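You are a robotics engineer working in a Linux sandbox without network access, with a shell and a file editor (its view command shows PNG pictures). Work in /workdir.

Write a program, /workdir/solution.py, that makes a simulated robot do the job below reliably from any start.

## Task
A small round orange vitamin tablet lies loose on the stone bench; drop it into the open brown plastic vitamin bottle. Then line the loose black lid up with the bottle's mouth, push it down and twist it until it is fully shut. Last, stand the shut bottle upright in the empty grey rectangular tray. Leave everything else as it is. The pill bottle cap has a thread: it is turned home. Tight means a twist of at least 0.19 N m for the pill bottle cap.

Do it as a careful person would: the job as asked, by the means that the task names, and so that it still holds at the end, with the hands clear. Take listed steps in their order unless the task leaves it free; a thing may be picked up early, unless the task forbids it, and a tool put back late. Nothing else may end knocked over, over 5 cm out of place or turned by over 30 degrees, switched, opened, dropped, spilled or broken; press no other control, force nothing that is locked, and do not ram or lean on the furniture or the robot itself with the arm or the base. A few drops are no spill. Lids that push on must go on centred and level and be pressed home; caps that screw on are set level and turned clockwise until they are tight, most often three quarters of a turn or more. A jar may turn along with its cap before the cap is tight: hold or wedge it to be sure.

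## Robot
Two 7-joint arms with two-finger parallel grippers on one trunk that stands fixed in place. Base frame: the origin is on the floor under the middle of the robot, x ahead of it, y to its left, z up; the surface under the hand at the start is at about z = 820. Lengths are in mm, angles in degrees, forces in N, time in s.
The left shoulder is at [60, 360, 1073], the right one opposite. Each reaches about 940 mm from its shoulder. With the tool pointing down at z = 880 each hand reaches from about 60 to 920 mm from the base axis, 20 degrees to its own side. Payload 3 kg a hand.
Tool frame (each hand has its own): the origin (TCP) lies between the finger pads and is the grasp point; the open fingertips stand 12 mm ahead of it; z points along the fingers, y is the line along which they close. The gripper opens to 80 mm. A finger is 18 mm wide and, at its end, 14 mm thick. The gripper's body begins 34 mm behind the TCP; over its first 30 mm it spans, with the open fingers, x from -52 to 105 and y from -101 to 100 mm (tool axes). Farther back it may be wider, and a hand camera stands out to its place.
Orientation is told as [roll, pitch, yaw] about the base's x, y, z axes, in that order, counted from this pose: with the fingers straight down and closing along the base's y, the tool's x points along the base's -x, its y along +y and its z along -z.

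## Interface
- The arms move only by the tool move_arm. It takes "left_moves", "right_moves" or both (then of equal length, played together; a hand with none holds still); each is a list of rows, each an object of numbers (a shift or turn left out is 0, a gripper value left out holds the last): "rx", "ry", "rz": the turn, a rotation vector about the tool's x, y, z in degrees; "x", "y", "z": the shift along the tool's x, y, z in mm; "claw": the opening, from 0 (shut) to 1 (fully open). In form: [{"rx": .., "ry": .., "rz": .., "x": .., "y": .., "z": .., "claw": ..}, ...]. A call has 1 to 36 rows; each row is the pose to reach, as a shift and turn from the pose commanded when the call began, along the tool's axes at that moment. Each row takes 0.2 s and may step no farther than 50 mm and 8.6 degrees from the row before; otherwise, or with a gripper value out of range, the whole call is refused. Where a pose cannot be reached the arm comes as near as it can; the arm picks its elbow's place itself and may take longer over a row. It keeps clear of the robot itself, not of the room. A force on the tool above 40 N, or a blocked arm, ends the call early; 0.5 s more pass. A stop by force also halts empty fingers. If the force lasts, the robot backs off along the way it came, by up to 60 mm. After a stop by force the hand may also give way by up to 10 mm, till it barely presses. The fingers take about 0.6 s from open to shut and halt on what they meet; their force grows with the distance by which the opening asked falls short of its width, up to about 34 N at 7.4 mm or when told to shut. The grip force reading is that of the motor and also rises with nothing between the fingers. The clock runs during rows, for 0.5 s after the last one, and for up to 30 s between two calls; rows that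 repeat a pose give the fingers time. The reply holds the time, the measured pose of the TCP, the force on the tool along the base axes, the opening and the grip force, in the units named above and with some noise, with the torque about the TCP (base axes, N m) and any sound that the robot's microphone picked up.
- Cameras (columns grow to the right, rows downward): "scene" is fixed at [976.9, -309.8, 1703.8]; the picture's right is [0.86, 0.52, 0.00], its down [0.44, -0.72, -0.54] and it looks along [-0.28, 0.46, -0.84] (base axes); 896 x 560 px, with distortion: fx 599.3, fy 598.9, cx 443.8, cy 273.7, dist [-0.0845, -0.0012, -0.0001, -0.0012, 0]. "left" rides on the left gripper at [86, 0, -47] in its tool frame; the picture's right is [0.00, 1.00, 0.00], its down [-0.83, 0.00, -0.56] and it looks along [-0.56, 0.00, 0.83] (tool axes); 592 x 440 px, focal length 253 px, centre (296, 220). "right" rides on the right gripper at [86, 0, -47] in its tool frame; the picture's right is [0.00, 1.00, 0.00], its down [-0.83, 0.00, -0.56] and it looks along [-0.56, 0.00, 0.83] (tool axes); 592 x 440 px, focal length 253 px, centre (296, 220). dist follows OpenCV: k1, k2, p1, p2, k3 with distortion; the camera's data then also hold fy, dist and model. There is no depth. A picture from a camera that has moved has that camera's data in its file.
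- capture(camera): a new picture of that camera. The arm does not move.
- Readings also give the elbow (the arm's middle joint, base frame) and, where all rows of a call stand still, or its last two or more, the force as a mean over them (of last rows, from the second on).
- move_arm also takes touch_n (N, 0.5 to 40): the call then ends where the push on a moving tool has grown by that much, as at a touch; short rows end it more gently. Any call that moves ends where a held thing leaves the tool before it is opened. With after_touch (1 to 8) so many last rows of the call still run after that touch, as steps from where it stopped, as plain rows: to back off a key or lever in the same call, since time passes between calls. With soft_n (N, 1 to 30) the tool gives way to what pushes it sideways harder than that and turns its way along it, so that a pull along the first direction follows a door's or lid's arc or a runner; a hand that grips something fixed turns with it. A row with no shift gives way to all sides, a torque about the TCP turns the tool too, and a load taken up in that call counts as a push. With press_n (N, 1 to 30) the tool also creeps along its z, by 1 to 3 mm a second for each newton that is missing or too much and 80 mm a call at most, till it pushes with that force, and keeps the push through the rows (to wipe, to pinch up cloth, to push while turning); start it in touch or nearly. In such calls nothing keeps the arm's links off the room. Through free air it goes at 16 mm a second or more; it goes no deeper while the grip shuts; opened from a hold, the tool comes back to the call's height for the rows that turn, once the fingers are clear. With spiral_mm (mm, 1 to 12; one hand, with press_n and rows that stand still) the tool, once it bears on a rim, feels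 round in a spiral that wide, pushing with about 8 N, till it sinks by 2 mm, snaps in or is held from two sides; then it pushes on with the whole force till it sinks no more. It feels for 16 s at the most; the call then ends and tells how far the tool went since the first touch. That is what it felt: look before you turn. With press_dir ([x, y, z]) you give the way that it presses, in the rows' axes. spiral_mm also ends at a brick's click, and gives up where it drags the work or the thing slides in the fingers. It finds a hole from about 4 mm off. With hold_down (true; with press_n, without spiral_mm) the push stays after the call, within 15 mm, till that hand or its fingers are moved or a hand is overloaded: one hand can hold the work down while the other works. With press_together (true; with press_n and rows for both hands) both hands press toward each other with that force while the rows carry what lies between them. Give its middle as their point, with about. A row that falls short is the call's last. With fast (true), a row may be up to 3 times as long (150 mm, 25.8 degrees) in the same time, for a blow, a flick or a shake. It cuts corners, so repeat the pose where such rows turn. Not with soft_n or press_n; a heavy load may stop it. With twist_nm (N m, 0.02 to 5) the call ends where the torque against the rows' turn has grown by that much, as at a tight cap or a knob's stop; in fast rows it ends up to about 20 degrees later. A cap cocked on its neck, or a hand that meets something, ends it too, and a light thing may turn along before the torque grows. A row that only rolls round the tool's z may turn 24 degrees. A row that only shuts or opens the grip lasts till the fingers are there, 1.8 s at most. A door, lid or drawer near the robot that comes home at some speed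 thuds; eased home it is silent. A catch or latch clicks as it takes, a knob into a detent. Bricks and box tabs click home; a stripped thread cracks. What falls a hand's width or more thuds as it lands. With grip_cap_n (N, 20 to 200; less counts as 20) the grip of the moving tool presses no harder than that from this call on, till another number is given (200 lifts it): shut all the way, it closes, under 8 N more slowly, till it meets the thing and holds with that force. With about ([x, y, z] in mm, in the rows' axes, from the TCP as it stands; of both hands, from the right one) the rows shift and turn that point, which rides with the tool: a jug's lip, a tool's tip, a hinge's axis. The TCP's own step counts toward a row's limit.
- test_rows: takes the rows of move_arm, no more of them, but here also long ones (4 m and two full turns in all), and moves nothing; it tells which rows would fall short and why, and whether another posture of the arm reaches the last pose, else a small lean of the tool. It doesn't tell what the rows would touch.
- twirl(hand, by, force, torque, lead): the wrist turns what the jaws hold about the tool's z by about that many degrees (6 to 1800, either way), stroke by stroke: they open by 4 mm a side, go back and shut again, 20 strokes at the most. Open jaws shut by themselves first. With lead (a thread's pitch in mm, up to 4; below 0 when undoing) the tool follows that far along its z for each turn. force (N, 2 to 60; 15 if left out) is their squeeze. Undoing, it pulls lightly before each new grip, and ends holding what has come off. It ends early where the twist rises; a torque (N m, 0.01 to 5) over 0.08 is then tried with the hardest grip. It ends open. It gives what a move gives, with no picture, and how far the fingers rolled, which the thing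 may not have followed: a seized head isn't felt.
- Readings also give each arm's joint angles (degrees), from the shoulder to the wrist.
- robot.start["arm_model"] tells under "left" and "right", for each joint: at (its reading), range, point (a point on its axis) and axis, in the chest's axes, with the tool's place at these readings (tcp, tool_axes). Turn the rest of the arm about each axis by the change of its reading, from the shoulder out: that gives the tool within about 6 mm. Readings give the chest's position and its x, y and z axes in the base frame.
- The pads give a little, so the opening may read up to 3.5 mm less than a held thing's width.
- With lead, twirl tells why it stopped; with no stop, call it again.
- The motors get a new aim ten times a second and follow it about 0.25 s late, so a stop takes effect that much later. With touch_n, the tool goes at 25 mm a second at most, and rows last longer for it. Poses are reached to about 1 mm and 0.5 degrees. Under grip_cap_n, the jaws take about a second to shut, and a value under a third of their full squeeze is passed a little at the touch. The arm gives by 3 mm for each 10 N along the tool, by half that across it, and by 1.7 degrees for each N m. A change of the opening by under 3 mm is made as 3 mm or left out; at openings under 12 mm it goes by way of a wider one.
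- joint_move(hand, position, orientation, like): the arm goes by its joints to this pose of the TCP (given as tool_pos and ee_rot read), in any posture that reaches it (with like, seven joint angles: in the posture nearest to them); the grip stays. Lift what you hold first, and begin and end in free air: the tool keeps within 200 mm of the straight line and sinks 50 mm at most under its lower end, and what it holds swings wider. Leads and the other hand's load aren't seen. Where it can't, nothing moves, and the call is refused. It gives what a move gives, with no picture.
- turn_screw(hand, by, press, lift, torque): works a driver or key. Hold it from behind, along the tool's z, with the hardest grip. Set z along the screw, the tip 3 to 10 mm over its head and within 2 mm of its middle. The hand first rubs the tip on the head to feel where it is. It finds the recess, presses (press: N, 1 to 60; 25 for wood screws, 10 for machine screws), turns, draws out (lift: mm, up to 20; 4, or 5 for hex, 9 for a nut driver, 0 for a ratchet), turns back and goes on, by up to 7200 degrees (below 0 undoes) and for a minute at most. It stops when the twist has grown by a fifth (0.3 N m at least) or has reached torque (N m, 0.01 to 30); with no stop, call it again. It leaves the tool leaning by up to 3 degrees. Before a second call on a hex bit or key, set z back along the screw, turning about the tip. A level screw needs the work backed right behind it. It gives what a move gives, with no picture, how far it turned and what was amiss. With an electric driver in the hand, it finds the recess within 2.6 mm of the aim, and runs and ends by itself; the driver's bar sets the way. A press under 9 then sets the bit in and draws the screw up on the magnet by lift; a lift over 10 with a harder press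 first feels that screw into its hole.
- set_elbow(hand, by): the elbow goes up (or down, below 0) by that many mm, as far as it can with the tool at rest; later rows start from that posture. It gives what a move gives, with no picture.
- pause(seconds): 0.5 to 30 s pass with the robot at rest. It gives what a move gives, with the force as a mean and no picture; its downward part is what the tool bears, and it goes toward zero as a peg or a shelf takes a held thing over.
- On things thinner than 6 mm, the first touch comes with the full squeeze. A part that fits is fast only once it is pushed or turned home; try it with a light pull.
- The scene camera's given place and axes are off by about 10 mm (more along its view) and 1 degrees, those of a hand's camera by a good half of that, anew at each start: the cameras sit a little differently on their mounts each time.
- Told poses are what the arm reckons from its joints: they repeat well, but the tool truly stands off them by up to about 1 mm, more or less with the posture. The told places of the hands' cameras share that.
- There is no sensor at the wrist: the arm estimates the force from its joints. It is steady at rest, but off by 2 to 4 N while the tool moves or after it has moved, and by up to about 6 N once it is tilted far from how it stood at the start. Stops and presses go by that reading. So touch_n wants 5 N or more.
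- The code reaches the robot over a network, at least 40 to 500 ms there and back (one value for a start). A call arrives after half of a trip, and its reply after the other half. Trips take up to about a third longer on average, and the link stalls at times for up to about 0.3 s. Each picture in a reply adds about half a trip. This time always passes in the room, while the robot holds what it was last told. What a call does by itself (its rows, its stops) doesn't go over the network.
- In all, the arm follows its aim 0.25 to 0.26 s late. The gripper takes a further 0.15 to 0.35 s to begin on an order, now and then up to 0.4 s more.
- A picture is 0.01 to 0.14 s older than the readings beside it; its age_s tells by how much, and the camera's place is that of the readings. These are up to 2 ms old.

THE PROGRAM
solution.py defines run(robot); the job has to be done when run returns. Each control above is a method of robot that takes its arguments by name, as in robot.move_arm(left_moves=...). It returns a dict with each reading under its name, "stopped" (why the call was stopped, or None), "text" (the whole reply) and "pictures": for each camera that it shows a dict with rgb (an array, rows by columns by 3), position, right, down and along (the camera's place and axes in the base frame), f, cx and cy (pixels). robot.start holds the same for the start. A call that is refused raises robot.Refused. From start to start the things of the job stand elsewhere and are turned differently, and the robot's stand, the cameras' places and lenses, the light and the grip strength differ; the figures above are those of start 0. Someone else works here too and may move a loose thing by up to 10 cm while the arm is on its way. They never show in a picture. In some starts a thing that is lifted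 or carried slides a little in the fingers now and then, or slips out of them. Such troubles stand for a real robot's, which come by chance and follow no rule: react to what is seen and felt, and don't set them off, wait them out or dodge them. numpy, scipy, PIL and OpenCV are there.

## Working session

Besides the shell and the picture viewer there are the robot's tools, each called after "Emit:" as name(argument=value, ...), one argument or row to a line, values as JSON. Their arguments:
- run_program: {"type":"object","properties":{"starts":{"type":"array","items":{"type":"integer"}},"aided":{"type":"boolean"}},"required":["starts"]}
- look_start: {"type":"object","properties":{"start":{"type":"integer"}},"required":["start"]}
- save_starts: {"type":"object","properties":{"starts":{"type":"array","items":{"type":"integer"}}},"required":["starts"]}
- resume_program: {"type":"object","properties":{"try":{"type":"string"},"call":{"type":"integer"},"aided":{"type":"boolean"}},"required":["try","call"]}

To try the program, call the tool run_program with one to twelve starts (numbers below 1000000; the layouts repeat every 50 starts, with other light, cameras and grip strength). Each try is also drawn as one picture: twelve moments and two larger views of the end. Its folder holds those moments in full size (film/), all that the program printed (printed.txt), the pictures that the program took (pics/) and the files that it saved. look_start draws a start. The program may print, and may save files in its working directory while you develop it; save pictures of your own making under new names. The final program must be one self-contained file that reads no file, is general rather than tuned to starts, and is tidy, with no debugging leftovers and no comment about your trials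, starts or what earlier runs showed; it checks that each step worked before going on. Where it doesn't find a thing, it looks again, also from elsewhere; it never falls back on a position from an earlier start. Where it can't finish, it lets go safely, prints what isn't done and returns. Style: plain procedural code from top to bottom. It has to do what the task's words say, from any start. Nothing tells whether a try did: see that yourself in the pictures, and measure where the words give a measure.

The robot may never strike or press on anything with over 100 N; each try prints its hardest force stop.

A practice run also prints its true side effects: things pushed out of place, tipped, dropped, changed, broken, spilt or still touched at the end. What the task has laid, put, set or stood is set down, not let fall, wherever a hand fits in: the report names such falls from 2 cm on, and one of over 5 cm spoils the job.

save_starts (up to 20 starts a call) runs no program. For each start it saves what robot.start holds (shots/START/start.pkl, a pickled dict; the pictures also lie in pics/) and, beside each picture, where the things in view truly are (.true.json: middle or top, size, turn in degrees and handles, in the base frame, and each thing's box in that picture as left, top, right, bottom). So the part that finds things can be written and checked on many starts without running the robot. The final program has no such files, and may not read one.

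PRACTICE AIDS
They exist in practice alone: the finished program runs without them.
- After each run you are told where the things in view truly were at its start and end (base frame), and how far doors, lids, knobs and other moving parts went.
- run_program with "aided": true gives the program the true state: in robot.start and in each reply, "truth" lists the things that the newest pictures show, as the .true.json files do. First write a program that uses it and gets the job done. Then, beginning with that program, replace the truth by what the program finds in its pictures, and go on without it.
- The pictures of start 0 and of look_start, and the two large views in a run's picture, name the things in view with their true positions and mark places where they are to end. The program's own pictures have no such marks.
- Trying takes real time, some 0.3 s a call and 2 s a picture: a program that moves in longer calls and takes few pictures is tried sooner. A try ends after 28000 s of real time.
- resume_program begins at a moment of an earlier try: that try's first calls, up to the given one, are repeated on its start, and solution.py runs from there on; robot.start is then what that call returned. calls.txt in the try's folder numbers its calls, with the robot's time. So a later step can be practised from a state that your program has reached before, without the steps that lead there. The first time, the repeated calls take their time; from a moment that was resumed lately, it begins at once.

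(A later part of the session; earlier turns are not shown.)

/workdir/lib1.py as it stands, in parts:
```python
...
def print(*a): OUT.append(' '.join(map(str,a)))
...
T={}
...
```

```bash
cd /workdir && cat kin.py tab.py && python3 tab.py && nproc && python3 -c "import cv2,scipy,numpy;print(cv2.__version__,scipy.__version__,numpy.__version__)"
```

```text
import pickle, numpy as np
from scipy.spatial.transform import Rotation as Rot
from scipy.optimize import least_squares
d=pickle.load(open('shots/7/start.pkl','rb'))
R0=np.diag([-1.,1.,-1.])
def ori(roll=0,pitch=0,yaw=0): return Rot.from_euler('xyz',[roll,pitch,yaw],degrees=True).as_matrix()@R0
def fk(h,q):
    m=d['arm_model'][h]; R=np.eye(3); t=np.zeros(3); pts=[]
    for i in range(7):
        p=np.array(m['point'][i]); a=np.array(m['axis'][i]); a/=np.linalg.norm(a)
        pts.append(R@p+t)
        Ri=Rot.from_rotvec(a*np.radians(q[i]-m['at'][i])).as_matrix()
        t=t+R@(p-Ri@p); R=R@Ri
    c=np.array(d['chest position'])
    return R@np.array(m['tcp'])+t+c, R@np.array(m['tool_axes']).T, np.array(pts)+c
def ik(h,p,R,q0,w=0.02):
    m=d['arm_model'][h]; lo,hi=np.array(m['range']).T
    def f(q):
        P,Rr,_=fk(h,q); return np.r_[P-p,5*Rot.from_matrix(Rr@R.T).as_rotvec(degrees=True),w*(q-q0)]
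    s=least_squares(f,np.clip(q0,lo+1,hi-1),bounds=(lo,hi)); return s.x,np.linalg.norm(s.fun[:6])
if __name__=='__main__':
    np.set_printoptions(precision=0,suppress=True)
    p,R,pts=fk('right',[-8.5, 4.6, 24.3, 149.0, 147.4, 63.7, -167.9]); print(p,R.round(2)*100,pts)
    p,R,pts=fk('left',[-10.7, 83.2, 101.6, 75.9, -86.0, 102.9, -208.6]); print(p,pts)
    for yaw in (30,45,60,75,90):
        q=np.array(d['right_joint angles'],float)
        for a in np.linspace(0,1,12):
            q,e=ik('right',np.array([650,-30,1100-165*a]),ori(0,-85*a,yaw*a),q)
        print(yaw,q,round(e,1),fk('right',q)[2][3:5])
import pickle, json, glob, os, sys
import numpy as np
for s in sorted(int(x) for x in os.listdir('shots')):
    d=pickle.load(open(f'shots/{s}/start.pkl','rb'))
    t={}
    for c in ['scene','left','right']:
        for th in json.load(open(f'shots/{s}/pics/000_{c}.true.json'))['things']:
            e=t.setdefault(th['name'],dict(th,seen=''))
            if 'box' in th: e['seen']+=c[0]
    print(s,'L',d['left_tool_pos'],'R',d['right_tool_pos'],'cam',d['pictures']['scene']['position'], d['chest position'])
    for n,e in t.items():
        if 'centre' in e: print('    ',n,e['centre'],e['size'],e['yaw'],e['foot_top_z'],e['seen'])
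0 L [581.1, 313.2, 1116.1] R [628.8, -160.9, 1156.0] cam [ 976.9 -309.8 1703.8] [-0.1, 0.1, 1072.9]
     chewable tablet [752.0, -198.0, 823.0] [18.0, 18.0, 6.0] 65.0 [820.0, 826.0] sr
     pill bottle [842.0, 38.0, 860.0] [44.0, 44.0, 80.0] 172.0 [820.0, 900.0] slr
     drawer tray [769.0, 433.0, 837.0] [130.0, 220.0, 35.0] 35.0 [820.0, 855.0] slr
     pill bottle cap [730.0, 80.0, 828.0] [37.0, 37.0, 16.0] 90.0 [820.0, 836.0] slr
1 L [627.0, 233.2, 1175.2] R [470.2, -241.9, 1126.2] cam [ 762.5 -224.5 2281.3] [0.1, 0.0, 1072.9]
     chewable tablet [578.0, -367.0, 823.0] [18.0, 18.0, 6.0] 59.0 [820.0, 826.0] sr
     pill bottle [618.0, -62.0, 860.0] [44.0, 44.0, 80.0] 104.0 [820.0, 900.0] slr
     pill bottle cap [680.0, 80.0, 828.0] [37.0, 37.0, 16.0] 90.0 [820.0, 836.0] slr
     drawer tray [745.0, 449.0, 837.0] [130.0, 220.0, 35.0] -3.0 [820.0, 855.0] slr
2 L [634.0, 291.6, 1127.5] R [587.9, -275.8, 1209.4] cam [ 314.1 -714.2 1535.4] [0.1, -0.0, 1072.8]
     chewable tablet [837.0, -372.0, 823.0] [18.0, 18.0, 6.0] -121.0 [820.0, 826.0] sr
     pill bottle [639.0, -111.0, 860.0] [44.0, 44.0, 80.0] 70.0 [820.0, 900.0] slr
     drawer tray [708.0, 462.0, 837.0] [130.0, 220.0, 35.0] -73.0 [820.0, 855.0] sl
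     pill bottle cap [680.0, 80.0, 828.0] [37.0, 37.0, 16.0] 90.0 [820.0, 836.0] slr
     ring [888.0, 359.0, 828.0] [24.0, 21.0, 8.0] 90.0 [824.0, 832.0] sllrr
     bangle [912.0, 302.0, 831.0] [68.0, 68.0, 14.0] 90.0 [824.0, 838.0] slr
     trinket dish [910.0, 330.0, 829.0] [160.0, 111.0, 18.0] 94.0 [820.0, 838.0] slr
     wax spatula [910.0, 190.0, 821.0] [18.0, 2.0, 150.0] 93.0 [820.0, 822.0] slr
     wax pot [910.0, 100.0, 856.0] [110.0, 110.0, 72.0] -90.0 [820.0, 892.0] slr
3 L [594.5, 160.5, 1199.5] R [320.2, -689.6, 1128.3] cam [ 490.  -218.1 2030.3] [0.1, -0.1, 1073.1]
     chewable tablet [831.0, -488.0, 823.0] [18.0, 18.0, 6.0] -148.0 [820.0, 826.0] sr
     pill bottle [830.0, -154.0, 860.0] [44.0, 44.0, 80.0] -17.0 [820.0, 900.0] slr
     drawer tray [701.0, 186.0, 837.0] [130.0, 220.0, 35.0] -169.0 [820.0, 855.0] sl
     pill bottle cap [730.0, 30.0, 828.0] [37.0, 37.0, 16.0] 90.0 [820.0, 836.0] sl
4 L [463.2, 256.4, 1217.4] R [593.6, -213.9, 1204.3] cam [ 361.4 -659.7 1378.8] [-0.1, -0.1, 1073.0]
     chewable tablet [767.0, -217.0, 823.0] [18.0, 18.0, 6.0] -91.0 [820.0, 826.0] slr
     pill bottle [585.0, -114.0, 860.0] [44.0, 44.0, 80.0] -100.0 [820.0, 900.0] slr
5 L [522.2, 173.4, 1160.7] R [512.0, -265.0, 1115.0] cam [ 645.  -284.9 1850.9] [-0.2, -0.2, 1073.1]
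     chewable tablet [573.0, -390.0, 823.0] [18.0, 18.0, 6.0] 158.0 [820.0, 826.0] sr
     pill bottle [632.0, -110.0, 860.0] [44.0, 44.0, 80.0] -63.0 [820.0, 900.0] slr
     drawer tray [669.0, 255.0, 837.0] [130.0, 220.0, 35.0] 51.0 [820.0, 855.0] slr
     pill bottle cap [680.0, 80.0, 828.0] [37.0, 37.0, 16.0] 90.0 [820.0, 836.0] slr
6 L [332.2, 51.8, 1127.5] R [509.4, -280.4, 1116.4] cam [ 856.7  -86.1 1870.7] [0.0, 0.1, 1073.0]
     chewable tablet [777.0, -377.0, 823.0] [18.0, 18.0, 6.0] -85.0 [820.0, 826.0] slr
     pill bottle [598.0, -196.0, 860.0] [44.0, 44.0, 80.0] -89.0 [820.0, 900.0] slr
7 L [629.0, 227.3, 1173.0] R [547.3, -204.3, 1206.0] cam [ 665.6  190.4 1882.6] [-0.1, -0.1, 1073.1]
     chewable tablet [719.0, -228.0, 823.0] [18.0, 18.0, 6.0] 42.0 [820.0, 826.0] slr
     pill bottle [642.0, -51.0, 860.0] [44.0, 44.0, 80.0] -37.0 [820.0, 900.0] slr
     drawer tray [666.0, 334.0, 837.0] [130.0, 220.0, 35.0] 36.0 [820.0, 855.0] slr
     pill bottle cap [680.0, 80.0, 828.0] [37.0, 37.0, 16.0] 90.0 [820.0, 836.0] slr
8 L [600.8, 355.4, 1177.3] R [531.5, -195.1, 1168.4] cam [ 671.3  354.7 1989.6] [0.0, -0.0, 1073.0]
     chewable tablet [837.0, -325.0, 823.0] [18.0, 18.0, 6.0] -31.0 [820.0, 826.0] sr
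     pill bottle [774.0, -37.0, 860.0] [44.0, 44.0, 80.0] 53.0 [820.0, 900.0] slr
     drawer tray [772.0, 517.0, 837.0] [130.0, 220.0, 35.0] 13.0 [820.0, 855.0] slr
     pill bottle cap [730.0, 130.0, 828.0] [37.0, 37.0, 16.0] 90.0 [820.0, 836.0] slr
9 L [594.7, 176.4, 1156.8] R [544.3, -367.5, 1153.2] cam [ 913.9   96.6 1907. ] [-0.1, 0.1, 1073.0]
     chewable tablet [724.0, -382.0, 823.0] [18.0, 18.0, 6.0] -146.0 [820.0, 826.0] sr
     pill bottle [803.0, -209.0, 860.0] [44.0, 44.0, 80.0] 17.0 [820.0, 900.0] slr
     pill bottle cap [680.0, 80.0, 828.0] [37.0, 37.0, 16.0] 90.0 [820.0, 836.0] slr
     drawer tray [644.0, 360.0, 837.0] [130.0, 220.0, 35.0] -45.0 [820.0, 855.0] sl
     serum bottle dropper [910.0, -360.0, 893.0] [20.0, 19.0, 38.0] -100.0 [874.0, 912.0] slr
10 L [608.6, 323.0, 1128.0] R [590.0, -157.9, 1171.3] cam [ 777.3  174.9 1865.9] [0.1, -0.2, 1073.0]
     chewable tablet [574.0, -243.0, 823.0] [18.0, 18.0, 6.0] -26.0 [820.0, 826.0] sr
     pill bottle [757.0, 10.0, 860.0] [44.0, 44.0, 80.0] -114.0 [820.0, 900.0] slr
     drawer tray [689.0, 348.0, 837.0] [130.0, 220.0, 35.0] 26.0 [820.0, 855.0] slr
     pill bottle cap [680.0, 80.0, 828.0] [37.0, 37.0, 16.0] 90.0 [820.0, 836.0] slr
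     ring [888.0, 359.0, 828.0] [24.0, 21.0, 8.0] 90.0 [824.0, 832.0] ssllrr
     bangle [912.0, 302.0, 831.0] [68.0, 68.0, 14.0] 90.0 [824.0, 838.0] slr
     trinket dish [910.0, 330.0, 829.0] [160.0, 111.0, 18.0] 94.0 [820.0, 838.0] slr
     wax spatula [910.0, 190.0, 821.0] [18.0, 2.0, 150.0] 93.0 [820.0, 822.0] slr
11 L [515.2, 401.2, 1153.8] R [642.6, -158.1, 1218.0] cam [ 343.9  161.  1842. ] [-0.1, -0.1, 1073.2]
     chewable tablet [729.0, -232.0, 823.0] [18.0, 18.0, 6.0] 97.0 [820.0, 826.0] sr
     pill bottle [790.0, 182.0, 860.0] [44.0, 44.0, 80.0] 24.0 [820.0, 900.0] slr
     drawer tray [696.0, 410.0, 837.0] [130.0, 220.0, 35.0] 94.0 [820.0, 855.0] slr
     serum bottle dropper [910.0, -310.0, 893.0] [20.0, 19.0, 38.0] -100.0 [874.0, 912.0] sr
12 L [472.2, 205.8, 1126.6] R [548.2, -265.2, 1115.2] cam [ 967.6   30.2 1933.1] [0.0, 0.1, 1072.8]
     chewable tablet [642.0, -419.0, 823.0] [18.0, 18.0, 6.0] 16.0 [820.0, 826.0] sr
     pill bottle [637.0, -56.0, 860.0] [44.0, 44.0, 80.0] -168.0 [820.0, 900.0] slr
     pill bottle cap [730.0, 80.0, 828.0] [37.0, 37.0, 16.0] 90.0 [820.0, 836.0] slr
13 L [546.6, 188.2, 1143.7] R [523.8, -289.7, 1123.7] cam [ 944.8 -144.7 1896.2] [-0.1, 0.1, 1072.9]
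     chewable tablet [797.0, -395.0, 823.0] [18.0, 18.0, 6.0] -118.0 [820.0, 826.0] sr
     pill bottle [648.0, -110.0, 860.0] [44.0, 44.0, 80.0] 120.0 [820.0, 900.0] slr
     drawer tray [651.0, 331.0, 837.0] [130.0, 220.0, 35.0] 124.0 [820.0, 855.0] sl
     pill bottle cap [680.0, 30.0, 828.0] [37.0, 37.0, 16.0] 90.0 [820.0, 836.0] slr
14 L [634.0, 208.8, 1139.9] R [558.7, -325.6, 1177.6] cam [ 816.1  133.5 1889.2] [0.0, -0.0, 1072.9]
     chewable tablet [642.0, -53.0, 823.0] [18.0, 18.0, 6.0] 6.0 [820.0, 826.0] slr
     pill bottle [803.0, -225.0, 860.0] [44.0, 44.0, 80.0] -43.0 [820.0, 900.0] slr
     pill bottle cap [730.0, 80.0, 828.0] [37.0, 37.0, 16.0] 90.0 [820.0, 836.0] slr
     drawer tray [724.0, 367.0, 837.0] [130.0, 220.0, 35.0] -55.0 [820.0, 855.0] sl
15 L [560.6, 273.5, 1185.8] R [497.4, -171.1, 1148.1] cam [ 557.5  -34.8 1779. ] [0.0, -0.1, 1072.9]
     chewable tablet [648.0, -25.0, 823.0] [18.0, 18.0, 6.0] 171.0 [820.0, 826.0] slr
     pill bottle [791.0, -32.0, 860.0] [44.0, 44.0, 80.0] -51.0 [820.0, 900.0] slr
     drawer tray [763.0, 275.0, 837.0] [130.0, 220.0, 35.0] -99.0 [820.0, 855.0] slr
     pill bottle cap [730.0, 80.0, 828.0] [37.0, 37.0, 16.0] 90.0 [820.0, 836.0] slr
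16 L [493.0, 248.9, 1160.1] R [580.1, -124.4, 1142.2] cam [ 502.5  244.7 1863.9] [-0.1, -0.0, 1073.0]
     chewable tablet [808.0, -73.0, 823.0] [18.0, 18.0, 6.0] 6.0 [820.0, 826.0] slr
     pill bottle [663.0, 49.0, 860.0] [44.0, 44.0, 80.0] -153.0 [820.0, 900.0] slr
     pill bottle cap [730.0, 80.0, 828.0] [37.0, 37.0, 16.0] 90.0 [820.0, 836.0] slr
17 L [564.3, 269.3, 1115.1] R [647.0, -212.7, 1198.4] cam [ 795.   -43.4 1822.9] [-0.1, 0.1, 1072.9]
     chewable tablet [763.0, -240.0, 823.0] [18.0, 18.0, 6.0] -137.0 [820.0, 826.0] slr
     pill bottle [680.0, 24.0, 860.0] [44.0, 44.0, 80.0] -4.0 [820.0, 900.0] slr
     drawer tray [707.0, 223.0, 837.0] [130.0, 220.0, 35.0] -62.0 [820.0, 855.0] slr
     pill bottle cap [680.0, 80.0, 828.0] [37.0, 37.0, 16.0] 90.0 [820.0, 836.0] slr
     serum bottle dropper [910.0, -360.0, 893.0] [20.0, 19.0, 38.0] -100.0 [874.0, 912.0] r
     ring [888.0, 359.0, 828.0] [24.0, 21.0, 8.0] 90.0 [824.0, 832.0] slr
18 L [545.3, 131.1, 1192.8] R [480.3, -293.6, 1163.2] cam [ 695.8   70.9 1951.2] [0.0, -0.0, 1072.9]
     chewable tablet [825.0, -343.0, 823.0] [18.0, 18.0, 6.0] -25.0 [820.0, 826.0] slr
     pill bottle [719.0, -159.0, 860.0] [44.0, 44.0, 80.0] -160.0 [820.0, 900.0] slr
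     pill bottle cap [680.0, 130.0, 828.0] [37.0, 37.0, 16.0] 90.0 [820.0, 836.0] slr
     drawer tray [621.0, 305.0, 837.0] [130.0, 220.0, 35.0] -172.0 [820.0, 855.0] slr
19 L [594.8, 168.9, 1162.4] R [546.9, -221.4, 1131.7] cam [ 703.5   43.1 2143.8] [0.1, 0.1, 1073.0]
     chewable tablet [612.0, -136.0, 823.0] [18.0, 18.0, 6.0] 76.0 [820.0, 826.0] slr
     pill bottle [723.0, -129.0, 860.0] [44.0, 44.0, 80.0] 83.0 [820.0, 900.0] slr
     drawer tray [656.0, 251.0, 837.0] [130.0, 220.0, 35.0] 84.0 [820.0, 855.0] slr
     pill bottle cap [680.0, 30.0, 828.0] [37.0, 37.0, 16.0] 90.0 [820.0, 836.0] slr
2
4.12.0 1.16.1 2.3.5
```

```bash
cd /workdir && python3 - <<'E'
import pickle,cv2,numpy as np
L=pickle.load(open('runs/007_start10/log.pkl','rb'))
for i,l in enumerate(L): print(i,l['hand'],l['tag'],np.round(l['tool'][0]),l['width'])
print(L[3].keys()); print({k:v for k,v in L[3].items() if k not in('rgb','truth','seen')})
ims=[l['rgb'][...,::-1] for l in L[2:10]]
cv2.imwrite('v/a.png',np.vstack([np.hstack(ims[:2]+ims[4:5]),np.hstack(ims[2:4]+ims[5:6])]))
E
```

```text
0 right start [ 590. -158. 1171.] 80
1 left start [ 609.  323. 1128.] 80
2 right survey [ 600. -430. 1100.] 80.0
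3 right survey [ 700. -330. 1030.] 80.0
4 right survey [ 700. -231. 1030.] 80.0
5 right survey [ 640.  -99. 1100.] 80.0
6 left survey [ 600.  430. 1100.] 80.0
7 left survey [ 700.  330. 1030.] 80.0
8 left survey [ 700.  230. 1030.] 80.0
9 left survey [ 640.  100. 1100.] 80.0
10 left hover pill bottle [757.  12. 992.] 65.0
11 left near pill bottle [756.   8. 927.] 65.0
12 left held bottle [758.   9. 897.] 30.2
13 left carry bottle [641. -80. 915.] 30.4
14 left left bottle [640. -81. 967.] 65.3
15 right hover chewable tablet [ 574. -243.  933.] 40.0
16 right near chewable tablet [ 574. -242.  868.] 40.0
17 right gripped tablet [ 574. -244.  834.] 17.3
18 right lifted tablet [ 575. -243.  935.] 17.3
19 right tablet over bottle [640. -81. 945.] 17.1
20 right tablet at bottle [639. -81. 916.] 17.1
21 right into bottle [719. -64. 989.] 80.0
22 left hover pill bottle cap [680.  79. 938.] 60.0
23 left near pill bottle cap [680.  81. 874.] 60.0
24 left gripped cap [681.  80. 837.] 36.5
25 left lifted cap [680.  80. 934.] 36.5
26 left cap over bottle [640. -81. 951.] 36.5
27 left cap at bottle [640. -81. 924.] 36.5
28 left cap on bottle [640. -81. 918.] 36.3
29 left spiral [644. -79. 908.] 36.3
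30 left screwed [646. -81. 904.] 36.3
31 left closed bottle [639. -81. 960.] 60.3
32 left gripped bottle [644. -79. 905.] 36.3
33 left lifted bottle [644. -80. 985.] 36.3
34 right side [ 569. -187.  940.] 80.0
35 left both [644. -80. 985.] 36.3
36 left tight [644. -80. 985.] 36.3
37 left carry closed [644. -80. 955.] 36.3
38 left over tray [689. 348. 956.] 36.3
39 left end [ 690.  348. 1000.] 65.3
dict_keys(['position', 'right', 'down', 'along', 'f', 'cx', 'cy', 'age_s', 'rgb', 'hand', 'tag', 'tool', 'width', 'truth', 'seen'])
{'position': array([ 685.2, -244.3, 1077.1]), 'right': array([0.9842, 0.1775, 0.0036]), 'down': array([ 0.1442, -0.8112,  0.5668]), 'along': array([ 0.1035, -0.5572, -0.8239]), 'f': 253.1, 'cx': 296.0, 'cy': 220.0, 'age_s': 0.025, 'hand': 'right', 'tag': 'survey', 'tool': (array([ 700.4, -329.7, 1030.2]), array([[-0.17708231,  0.98418638,  0.00436269],
       [ 0.98418212,  0.17710165, -0.00453504],
       [-0.00523596,  0.0034906 , -0.9999802 ]])), 'width': 80.0}
```

View /workdir/v/a.png

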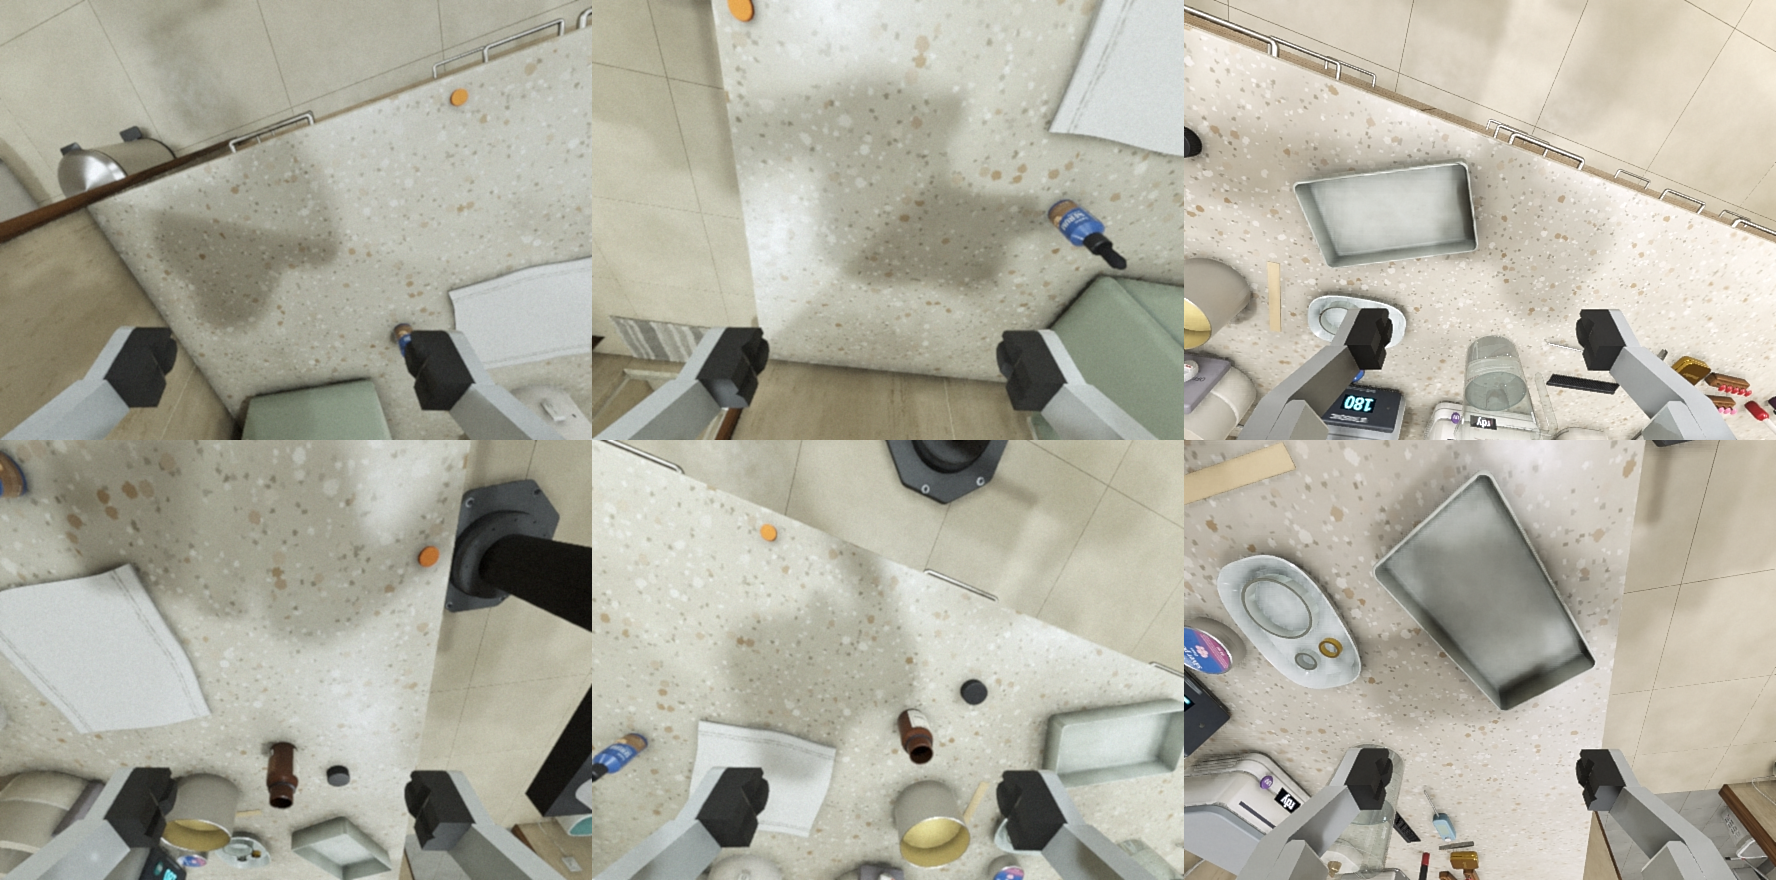

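```bash
cd /workdir && python3 - <<'E'
import pickle,cv2,numpy as np
L=pickle.load(open('runs/007_start10/log.pkl','rb'))
ims=[L[i]['rgb'][...,::-1] for i in (10,11,19,22,24,26,27,28,29)]
cv2.imwrite('v/a.png',np.vstack([np.hstack(ims[k:k+3]) for k in (0,3,6)]))
E
```

```text
(no output)
```

View /workdir/v/a.png

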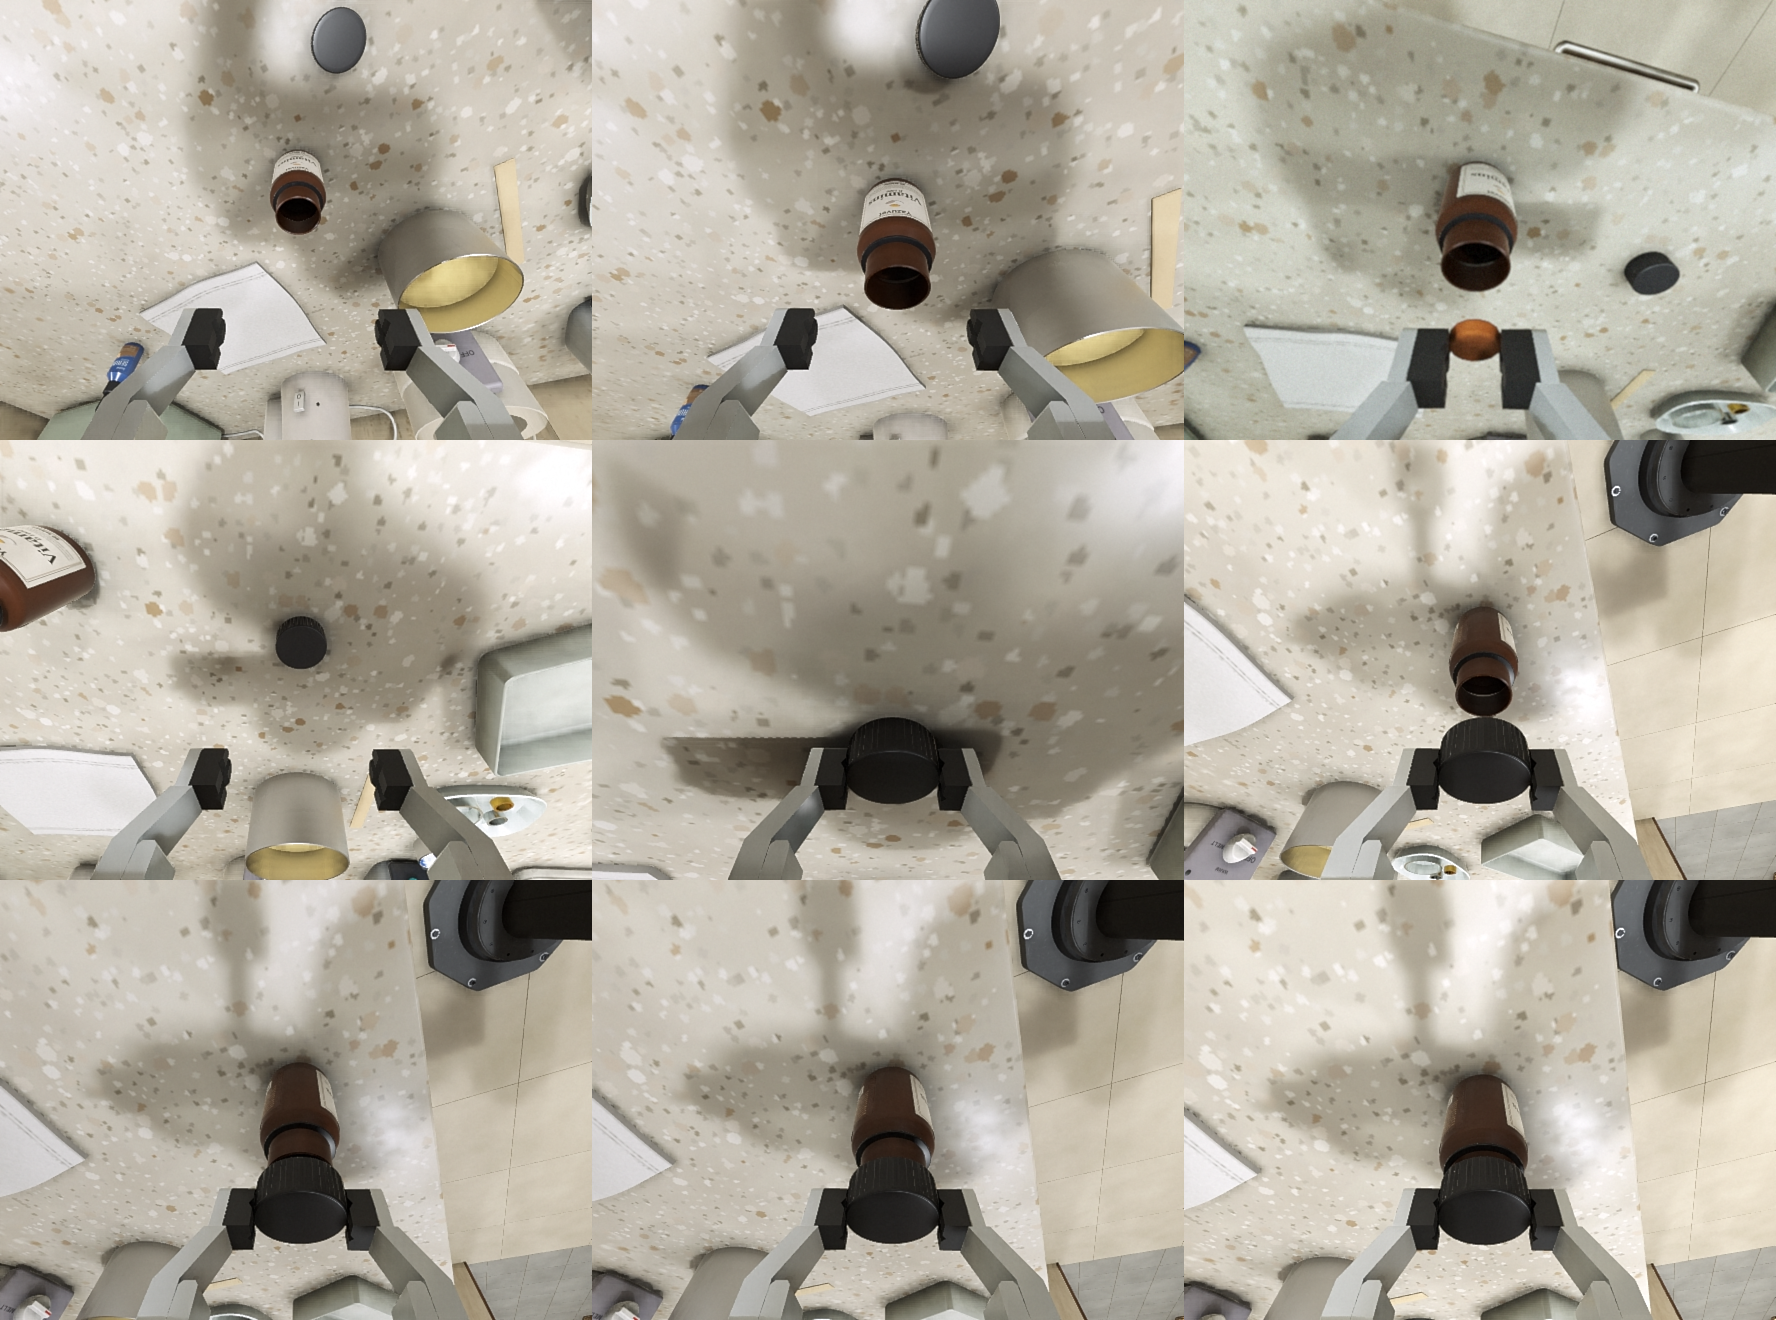

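```bash
mkdir -p /workdir/src && cd /workdir && python3 - <<'E'
import pickle,glob
for s in range(20):
    d=pickle.load(open(f'shots/{s}/start.pkl','rb'))
    print(s,[(h,d['pictures'][h]['f'],d['pictures'][h]['cx'],d['pictures'][h]['cy'],d['pictures'][h].get('dist'),d['pictures'][h]['rgb'].shape) for h in('left','right')])
E
cat > src/cal.py <<'E'
import numpy as np, cv2, itertools
from scipy.spatial.transform import Rotation as Rot
from scipy.optimize import least_squares
BENCH=820.
CORNER=np.array([480.,-680.]); EXTENT=np.array([540,1440])
FINGER_ROW=298
mount={'left':np.zeros(6),'right':np.zeros(6)}
def make_view(pic,hand):
    rgb=pic['rgb'].astype(np.float32)+4
    rgb/=np.median(rgb[:FINGER_ROW].reshape(-1,3),axis=0)
    K=np.array([[pic['f'],0,pic['cx']],[0,pic['f'],pic['cy']],[0,0,1]])
    return dict(hand=hand,rgb=rgb,grey=rgb.mean(2),K=K,place=np.array(pic['position'],float),axes=Rot.from_matrix(np.array([pic['right'],pic['down'],pic['along']]).T).as_matrix())
def camera(v,m=None):
    m=mount[v['hand']] if m is None else m
    return v['place']+v['axes']@m[:3], v['axes']@Rot.from_rotvec(m[3:],degrees=True).as_matrix()
def project(v,P):
    p,R=camera(v); q=(np.asarray(P,float)-p)@R@v['K'].T
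    return q[...,:2]/np.maximum(q[...,2:],1)
def to_plane(v,uv,z,m=None):
    p,R=camera(v,m); d=np.c_[uv,np.ones(len(uv))]@np.linalg.inv(v['K']).T@R.T
    return (p+d*((z-p[2])/d[:,2:]))[:,:2]
def top_view(v,im,z,cell=1):
    p,R=camera(v)
    H=v['K']@R.T@np.array([[0,cell,CORNER[0]-p[0]],[cell,0,CORNER[1]-p[1]],[0,0,z-p[2]]])
    n=EXTENT//cell
    out=cv2.warpPerspective(im,H,(n[1],n[0]),flags=cv2.INTER_LINEAR|cv2.WARP_INVERSE_MAP,borderMode=cv2.BORDER_REPLICATE)
    i,j=np.ogrid[:n[0],:n[1]]
    u,w,d=(H[k,0]*j+H[k,1]*i+H[k,2] for k in range(3))
    return out,(d>1)&(u>2*d)&(u<(im.shape[1]-3)*d)&(w>2*d)&(w<FINGER_ROW*d)
def speckle(v):
    g,ok=top_view(v,np.log(v['grey']),BENCH)
    return np.clip(cv2.GaussianBlur(g,(0,0),1.2)-cv2.GaussianBlur(g,(0,0),4),-.08,.08),ok
def matches(views,reach):
    tops=[speckle(v) for v in views]; out=[]; r=20
    for a,b in itertools.combinations(range(len(views)),2):
        both=cv2.erode((tops[a][1]&tops[b][1]).astype(np.uint8),np.ones((2*r+1,2*r+1)))
        pairs=[]
        for i in range(r+reach,EXTENT[0]-r-reach-1,30):
            for j in range(r+reach,EXTENT[1]-r-reach-1,30):
                if not both[i,j]: continue
                s=cv2.matchTemplate(tops[b][0][i-r-reach:i+r+reach+1,j-r-reach:j+r+reach+1],tops[a][0][i-r:i+r+1,j-r:j+r+1],cv2.TM_CCOEFF_NORMED)
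                k,l=np.unravel_index(s.argmax(),s.shape)
                if s[k,l]<.7 or min(k,l)==0 or max(k,l)==2*reach: continue
                d=[k-reach+peak(*s[k-1:k+2,l]),l-reach+peak(*s[k,l-1:l+2])]
                pairs.append([[i,j,BENCH],[i+d[0],j+d[1],BENCH]])
        if len(pairs)>3:
            P=np.array(pairs)+[*CORNER,0]
            out.append((views[a],project(views[a],P[:,0]),views[b],project(views[b],P[:,1])))
    return out
def peak(a,b,c): return .5*(a-c)/np.minimum(a-2*b+c,-1e-9)
def calibrate(hand,views):
    for reach in (28,5):
        found=matches(views,reach)
        def errors(m): return np.concatenate([(to_plane(a,u,BENCH,m)-to_plane(b,w,BENCH,m)).ravel() for a,u,b,w in found]+[m*[.1,.1,.1,1,1,1]])
        m=least_squares(errors,mount[hand],loss='soft_l1').x
        mount[hand]=least_squares(errors,m,loss='cauchy',f_scale=.5).x
    e=errors(mount[hand])
    return len(e)//2,np.median(abs(e))
E
cat > t1.py <<'E'
import sys,glob,pickle,time; sys.path.insert(0,'src')
from cal import *
np.set_printoptions(precision=2,suppress=True)
M={}
for f in sorted(glob.glob('runs/00[67]*/log.pkl')):
    L=pickle.load(open(f,'rb'))
    for h in ('left','right'):
        mount[h]=np.zeros(6); t=time.time()
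        V=[make_view(l,h) for l in L if l['hand']==h and l['tag'] in('start','survey')]
        n,e=calibrate(h,V); m=mount[h].copy()
        V=[make_view(l,h) for l in L if l['hand']==h and l['tag'].split()[0] in('start','survey','hover','near','into','closed','end','over')]
        n2,e2=calibrate(h,V); M[f,h]=(m,mount[h].copy())
        print(f[5:16],h[0],n,round(e,2),m,'|',n2,round(e2,2),mount[h]-m,round(time.time()-t,1))
pickle.dump(M,open('mounts.pkl','wb'))
E
python3 t1.py
```

```text
0 [('left', 253.1, 296.0, 220.0, None, (440, 592, 3)), ('right', 253.1, 296.0, 220.0, None, (440, 592, 3))]
1 [('left', 253.1, 296.0, 220.0, None, (440, 592, 3)), ('right', 253.1, 296.0, 220.0, None, (440, 592, 3))]
2 [('left', 253.1, 296.0, 220.0, None, (440, 592, 3)), ('right', 253.1, 296.0, 220.0, None, (440, 592, 3))]
3 [('left', 253.1, 296.0, 220.0, None, (440, 592, 3)), ('right', 253.1, 296.0, 220.0, None, (440, 592, 3))]
4 [('left', 253.1, 296.0, 220.0, None, (440, 592, 3)), ('right', 253.1, 296.0, 220.0, None, (440, 592, 3))]
5 [('left', 253.1, 296.0, 220.0, None, (440, 592, 3)), ('right', 253.1, 296.0, 220.0, None, (440, 592, 3))]
6 [('left', 253.1, 296.0, 220.0, None, (440, 592, 3)), ('right', 253.1, 296.0, 220.0, None, (440, 592, 3))]
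7 [('left', 253.1, 296.0, 220.0, None, (440, 592, 3)), ('right', 253.1, 296.0, 220.0, None, (440, 592, 3))]
8 [('left', 253.1, 296.0, 220.0, None, (440, 592, 3)), ('right', 253.1, 296.0, 220.0, None, (440, 592, 3))]
9 [('left', 253.1, 296.0, 220.0, None, (440, 592, 3)), ('right', 253.1, 296.0, 220.0, None, (440, 592, 3))]
10 [('left', 253.1, 296.0, 220.0, None, (440, 592, 3)), ('right', 253.1, 296.0, 220.0, None, (440, 592, 3))]
11 [('left', 253.1, 296.0, 220.0, None, (440, 592, 3)), ('right', 253.1, 296.0, 220.0, None, (440, 592, 3))]
12 [('left', 253.1, 296.0, 220.0, None, (440, 592, 3)), ('right', 253.1, 296.0, 220.0, None, (440, 592, 3))]
13 [('left', 253.1, 296.0, 220.0, None, (440, 592, 3)), ('right', 253.1, 296.0, 220.0, None, (440, 592, 3))]
14 [('left', 253.1, 296.0, 220.0, None, (440, 592, 3)), ('right', 253.1, 296.0, 220.0, None, (440, 592, 3))]
15 [('left', 253.1, 296.0, 220.0, None, (440, 592, 3)), ('right', 253.1, 296.0, 220.0, None, (440, 592, 3))]
16 [('left', 253.1, 296.0, 220.0, None, (440, 592, 3)), ('right', 253.1, 296.0, 220.0, None, (440, 592, 3))]
17 [('left', 253.1, 296.0, 220.0, None, (440, 592, 3)), ('right', 253.1, 296.0, 220.0, None, (440, 592, 3))]
18 [('left', 253.1, 296.0, 220.0, None, (440, 592, 3)), ('right', 253.1, 296.0, 220.0, None, (440, 592, 3))]
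19 [('left', 253.1, 296.0, 220.0, None, (440, 592, 3)), ('right', 253.1, 296.0, 220.0, None, (440, 592, 3))]
006_start0/ l 644 0.18 [ 5.4   3.43 -4.86  1.02  0.03 -0.16] | 1642 0.19 [-0.24 -0.02 -0.15 -0.01  0.04  0.02] 3.5
006_start0/ r 857 0.13 [-3.7   8.76  9.81  0.   -0.18 -0.32] | 1566 0.15 [-0.21 -0.24 -0.14 -0.04  0.03  0.  ] 2.5
006_start1/ l 792 0.22 [-4.05  5.15  0.96 -0.18  0.33  0.1 ] | 1064 0.25 [-0.3   0.33  0.07  0.06  0.03  0.02] 2.2
006_start1/ r 876 0.19 [ 4.44  1.93 -3.34  0.61 -0.18 -0.2 ] | 1373 0.17 [-0.05  0.23 -0.15  0.03  0.01  0.01] 2.4
006_start2/ l 819 0.13 [ 2.79 -2.35 -1.5  -0.75  0.33 -0.02] | 1698 0.22 [ 0.03  0.06 -0.26 -0.01  0.   -0.01] 3.2
006_start2/ r 1042 0.22 [ -4.14  -6.69 -11.42  -0.2   -0.18   0.66] | 1817 0.25 [-0.36  0.03 -0.25 -0.01  0.05 -0.  ] 2.8
007_start10 l 679 0.24 [ -1.11  -3.08 -10.97   0.2   -0.02  -0.24] | 2096 0.27 [-0.14  0.   -0.13 -0.01 -0.    0.06] 3.8
007_start10 r 937 0.18 [ 0.88 -1.07 10.74  0.78  0.23 -0.85] | 1304 0.2 [-0.1  -0.31 -0.07 -0.05  0.01  0.01] 2.5
007_start11 l 618 0.15 [ 4.37 -2.57 -0.56  0.32  0.22 -0.47] | 1989 0.27 [-0.36 -0.63  0.53 -0.06  0.04  0.02] 3.8
007_start11 r 1028 0.12 [ 3.05 -0.86  2.22 -0.29 -0.12 -0.35] | 1682 0.16 [-0.29 -0.42 -0.1  -0.07  0.04  0.  ] 2.6
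007_start12 l 551 0.1 [ 1.24 -1.84  0.74 -0.36 -0.46  0.24] | 1241 0.21 [-0.14 -0.03  0.02 -0.    0.01  0.03] 3.2
007_start12 r 848 0.15 [-2.38 -1.01 -8.83 -0.43 -0.41  0.39] | 1520 0.18 [-0.26  0.2  -0.15  0.02  0.02  0.03] 2.6
007_start13 l 631 0.18 [-0.64  1.28 -2.85  0.77  0.16  0.11] | 1546 0.26 [-0.2  -0.78  0.24 -0.09  0.03 -0.  ] 3.2
007_start13 r 851 0.17 [ 2.21 -6.22 -0.43  0.3   0.14  0.55] | 1475 0.18 [-0.16  0.32 -0.11  0.05  0.02  0.01] 2.9
007_start3/ l 525 0.23 [ 1.65 -2.25 -0.29  0.23  0.4   0.22] | 653 0.26 [ 0.06  0.17 -0.14  0.01 -0.01 -0.  ] 2.3
007_start3/ r 435 0.17 [ 0.6   0.86 -6.75 -0.31  0.38 -0.34] | 1212 0.2 [ 0.15 -0.1   0.   -0.01 -0.01 -0.01] 2.3
007_start4/ l 850 0.2 [ 1.42  3.03  1.44 -0.06 -0.11 -0.05] | 1142 0.26 [-0.04  0.41 -0.12  0.05 -0.01  0.02] 2.2
007_start4/ r 1039 0.17 [-3.18  0.34 -7.63  0.38  0.5   0.05] | 1901 0.2 [-0.38  0.08  0.03  0.01  0.06 -0.  ] 2.6
007_start5/ l 525 0.21 [ 2.04  1.96 -5.11  0.2   0.38  0.1 ] | 690 0.22 [ 0.16 -0.01 -0.11 -0.01 -0.02 -0.  ] 2.3
007_start5/ r 823 0.14 [-3.48 -6.76  2.99 -0.17  0.49 -0.01] | 1339 0.13 [ 0.03 -0.06  0.07 -0.   -0.01  0.01] 2.2
007_start6/ l 356 0.17 [-1.53 -1.8   2.98 -0.65  0.72  0.04] | 451 0.17 [-0.01 -0.02  0.01 -0.    0.01 -0.01] 1.9
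007_start6/ r 806 0.25 [-3.9  -3.07 -0.9   0.15  0.06  0.23] | 1581 0.19 [ 0.13  0.   -0.03  0.   -0.02 -0.01] 2.5
007_start8/ l 781 0.15 [ 2.31  0.7   6.53 -0.1   0.3   0.06] | 1049 0.16 [ 0.05  0.09  0.    0.01 -0.01  0.  ] 2.3
007_start8/ r 862 0.13 [ 3.65  1.74 -0.76  0.    0.32 -0.16] | 2019 0.16 [-0.08  0.1  -0.05  0.01  0.03 -0.03] 3.2
007_start9/ l 731 0.21 [  4.79   2.03 -10.17  -0.54   0.    -0.08] | 1819 0.24 [-0.15 -0.97  0.28 -0.12  0.03 -0.03] 3.4
007_start9/ r 957 0.12 [-1.43  1.19 -8.69  0.29  0.26 -0.02] | 2396 0.15 [-0.18 -0.03  0.06 -0.    0.02  0.01] 3.1
```

```bash
cd /workdir && cat > t2.py <<'E'
import sys,glob,pickle,time; sys.path.insert(0,'src')
from cal import *
M=pickle.load(open('mounts.pkl','rb'))
out=[]
for f,idx in (('runs/007_start10/log.pkl',(11,26,22,31)),('runs/007_start13/log.pkl',None)):
    L=pickle.load(open(f,'rb'))
    if idx is None: idx=[i for i,l in enumerate(L) if l['tag'] in('cap over bottle','near pill bottle cap','side','into bottle')]
    for h in mount: mount[h]=M[f,h][1]
    row=[]
    for i in idx:
        l=L[i]; v=make_view(l,l['hand'])
        b=np.array(l['truth']['pill bottle']['centre'],float); c=np.array(l['truth']['pill bottle cap']['centre'],float)
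        circ=[(b,z-40,r) for z,r in((0,22),(56,22),(80,16))]+[(c,z,18.5) for z in(-8,8)]
        u0=project(v,(c if 'pill bottle cap' in l['tag'] else b+[0,0,25]))
        S=3; W=75
        o=np.clip(np.round(u0).astype(int)-W,0,[592-2*W,440-2*W])
        im=cv2.resize((255*(l['rgb'][o[1]:o[1]+2*W,o[0]:o[0]+2*W,::-1]/255)**.6).astype(np.uint8),None,fx=S,fy=S,interpolation=cv2.INTER_CUBIC)
        a=np.linspace(0,2*np.pi,48)
        for p,z,r in circ:
            for q in project(v,p+np.c_[r*np.cos(a),r*np.sin(a),z+0*a]):
                cv2.circle(im,tuple(np.round((q-o+.0)*S).astype(int)),1,(0,255,0),-1)
        row.append(im)
    out.append(np.hstack(row))
cv2.imwrite('v/a.png',np.vstack(out))
E
python3 t2.py
```

```text
(no output)
```

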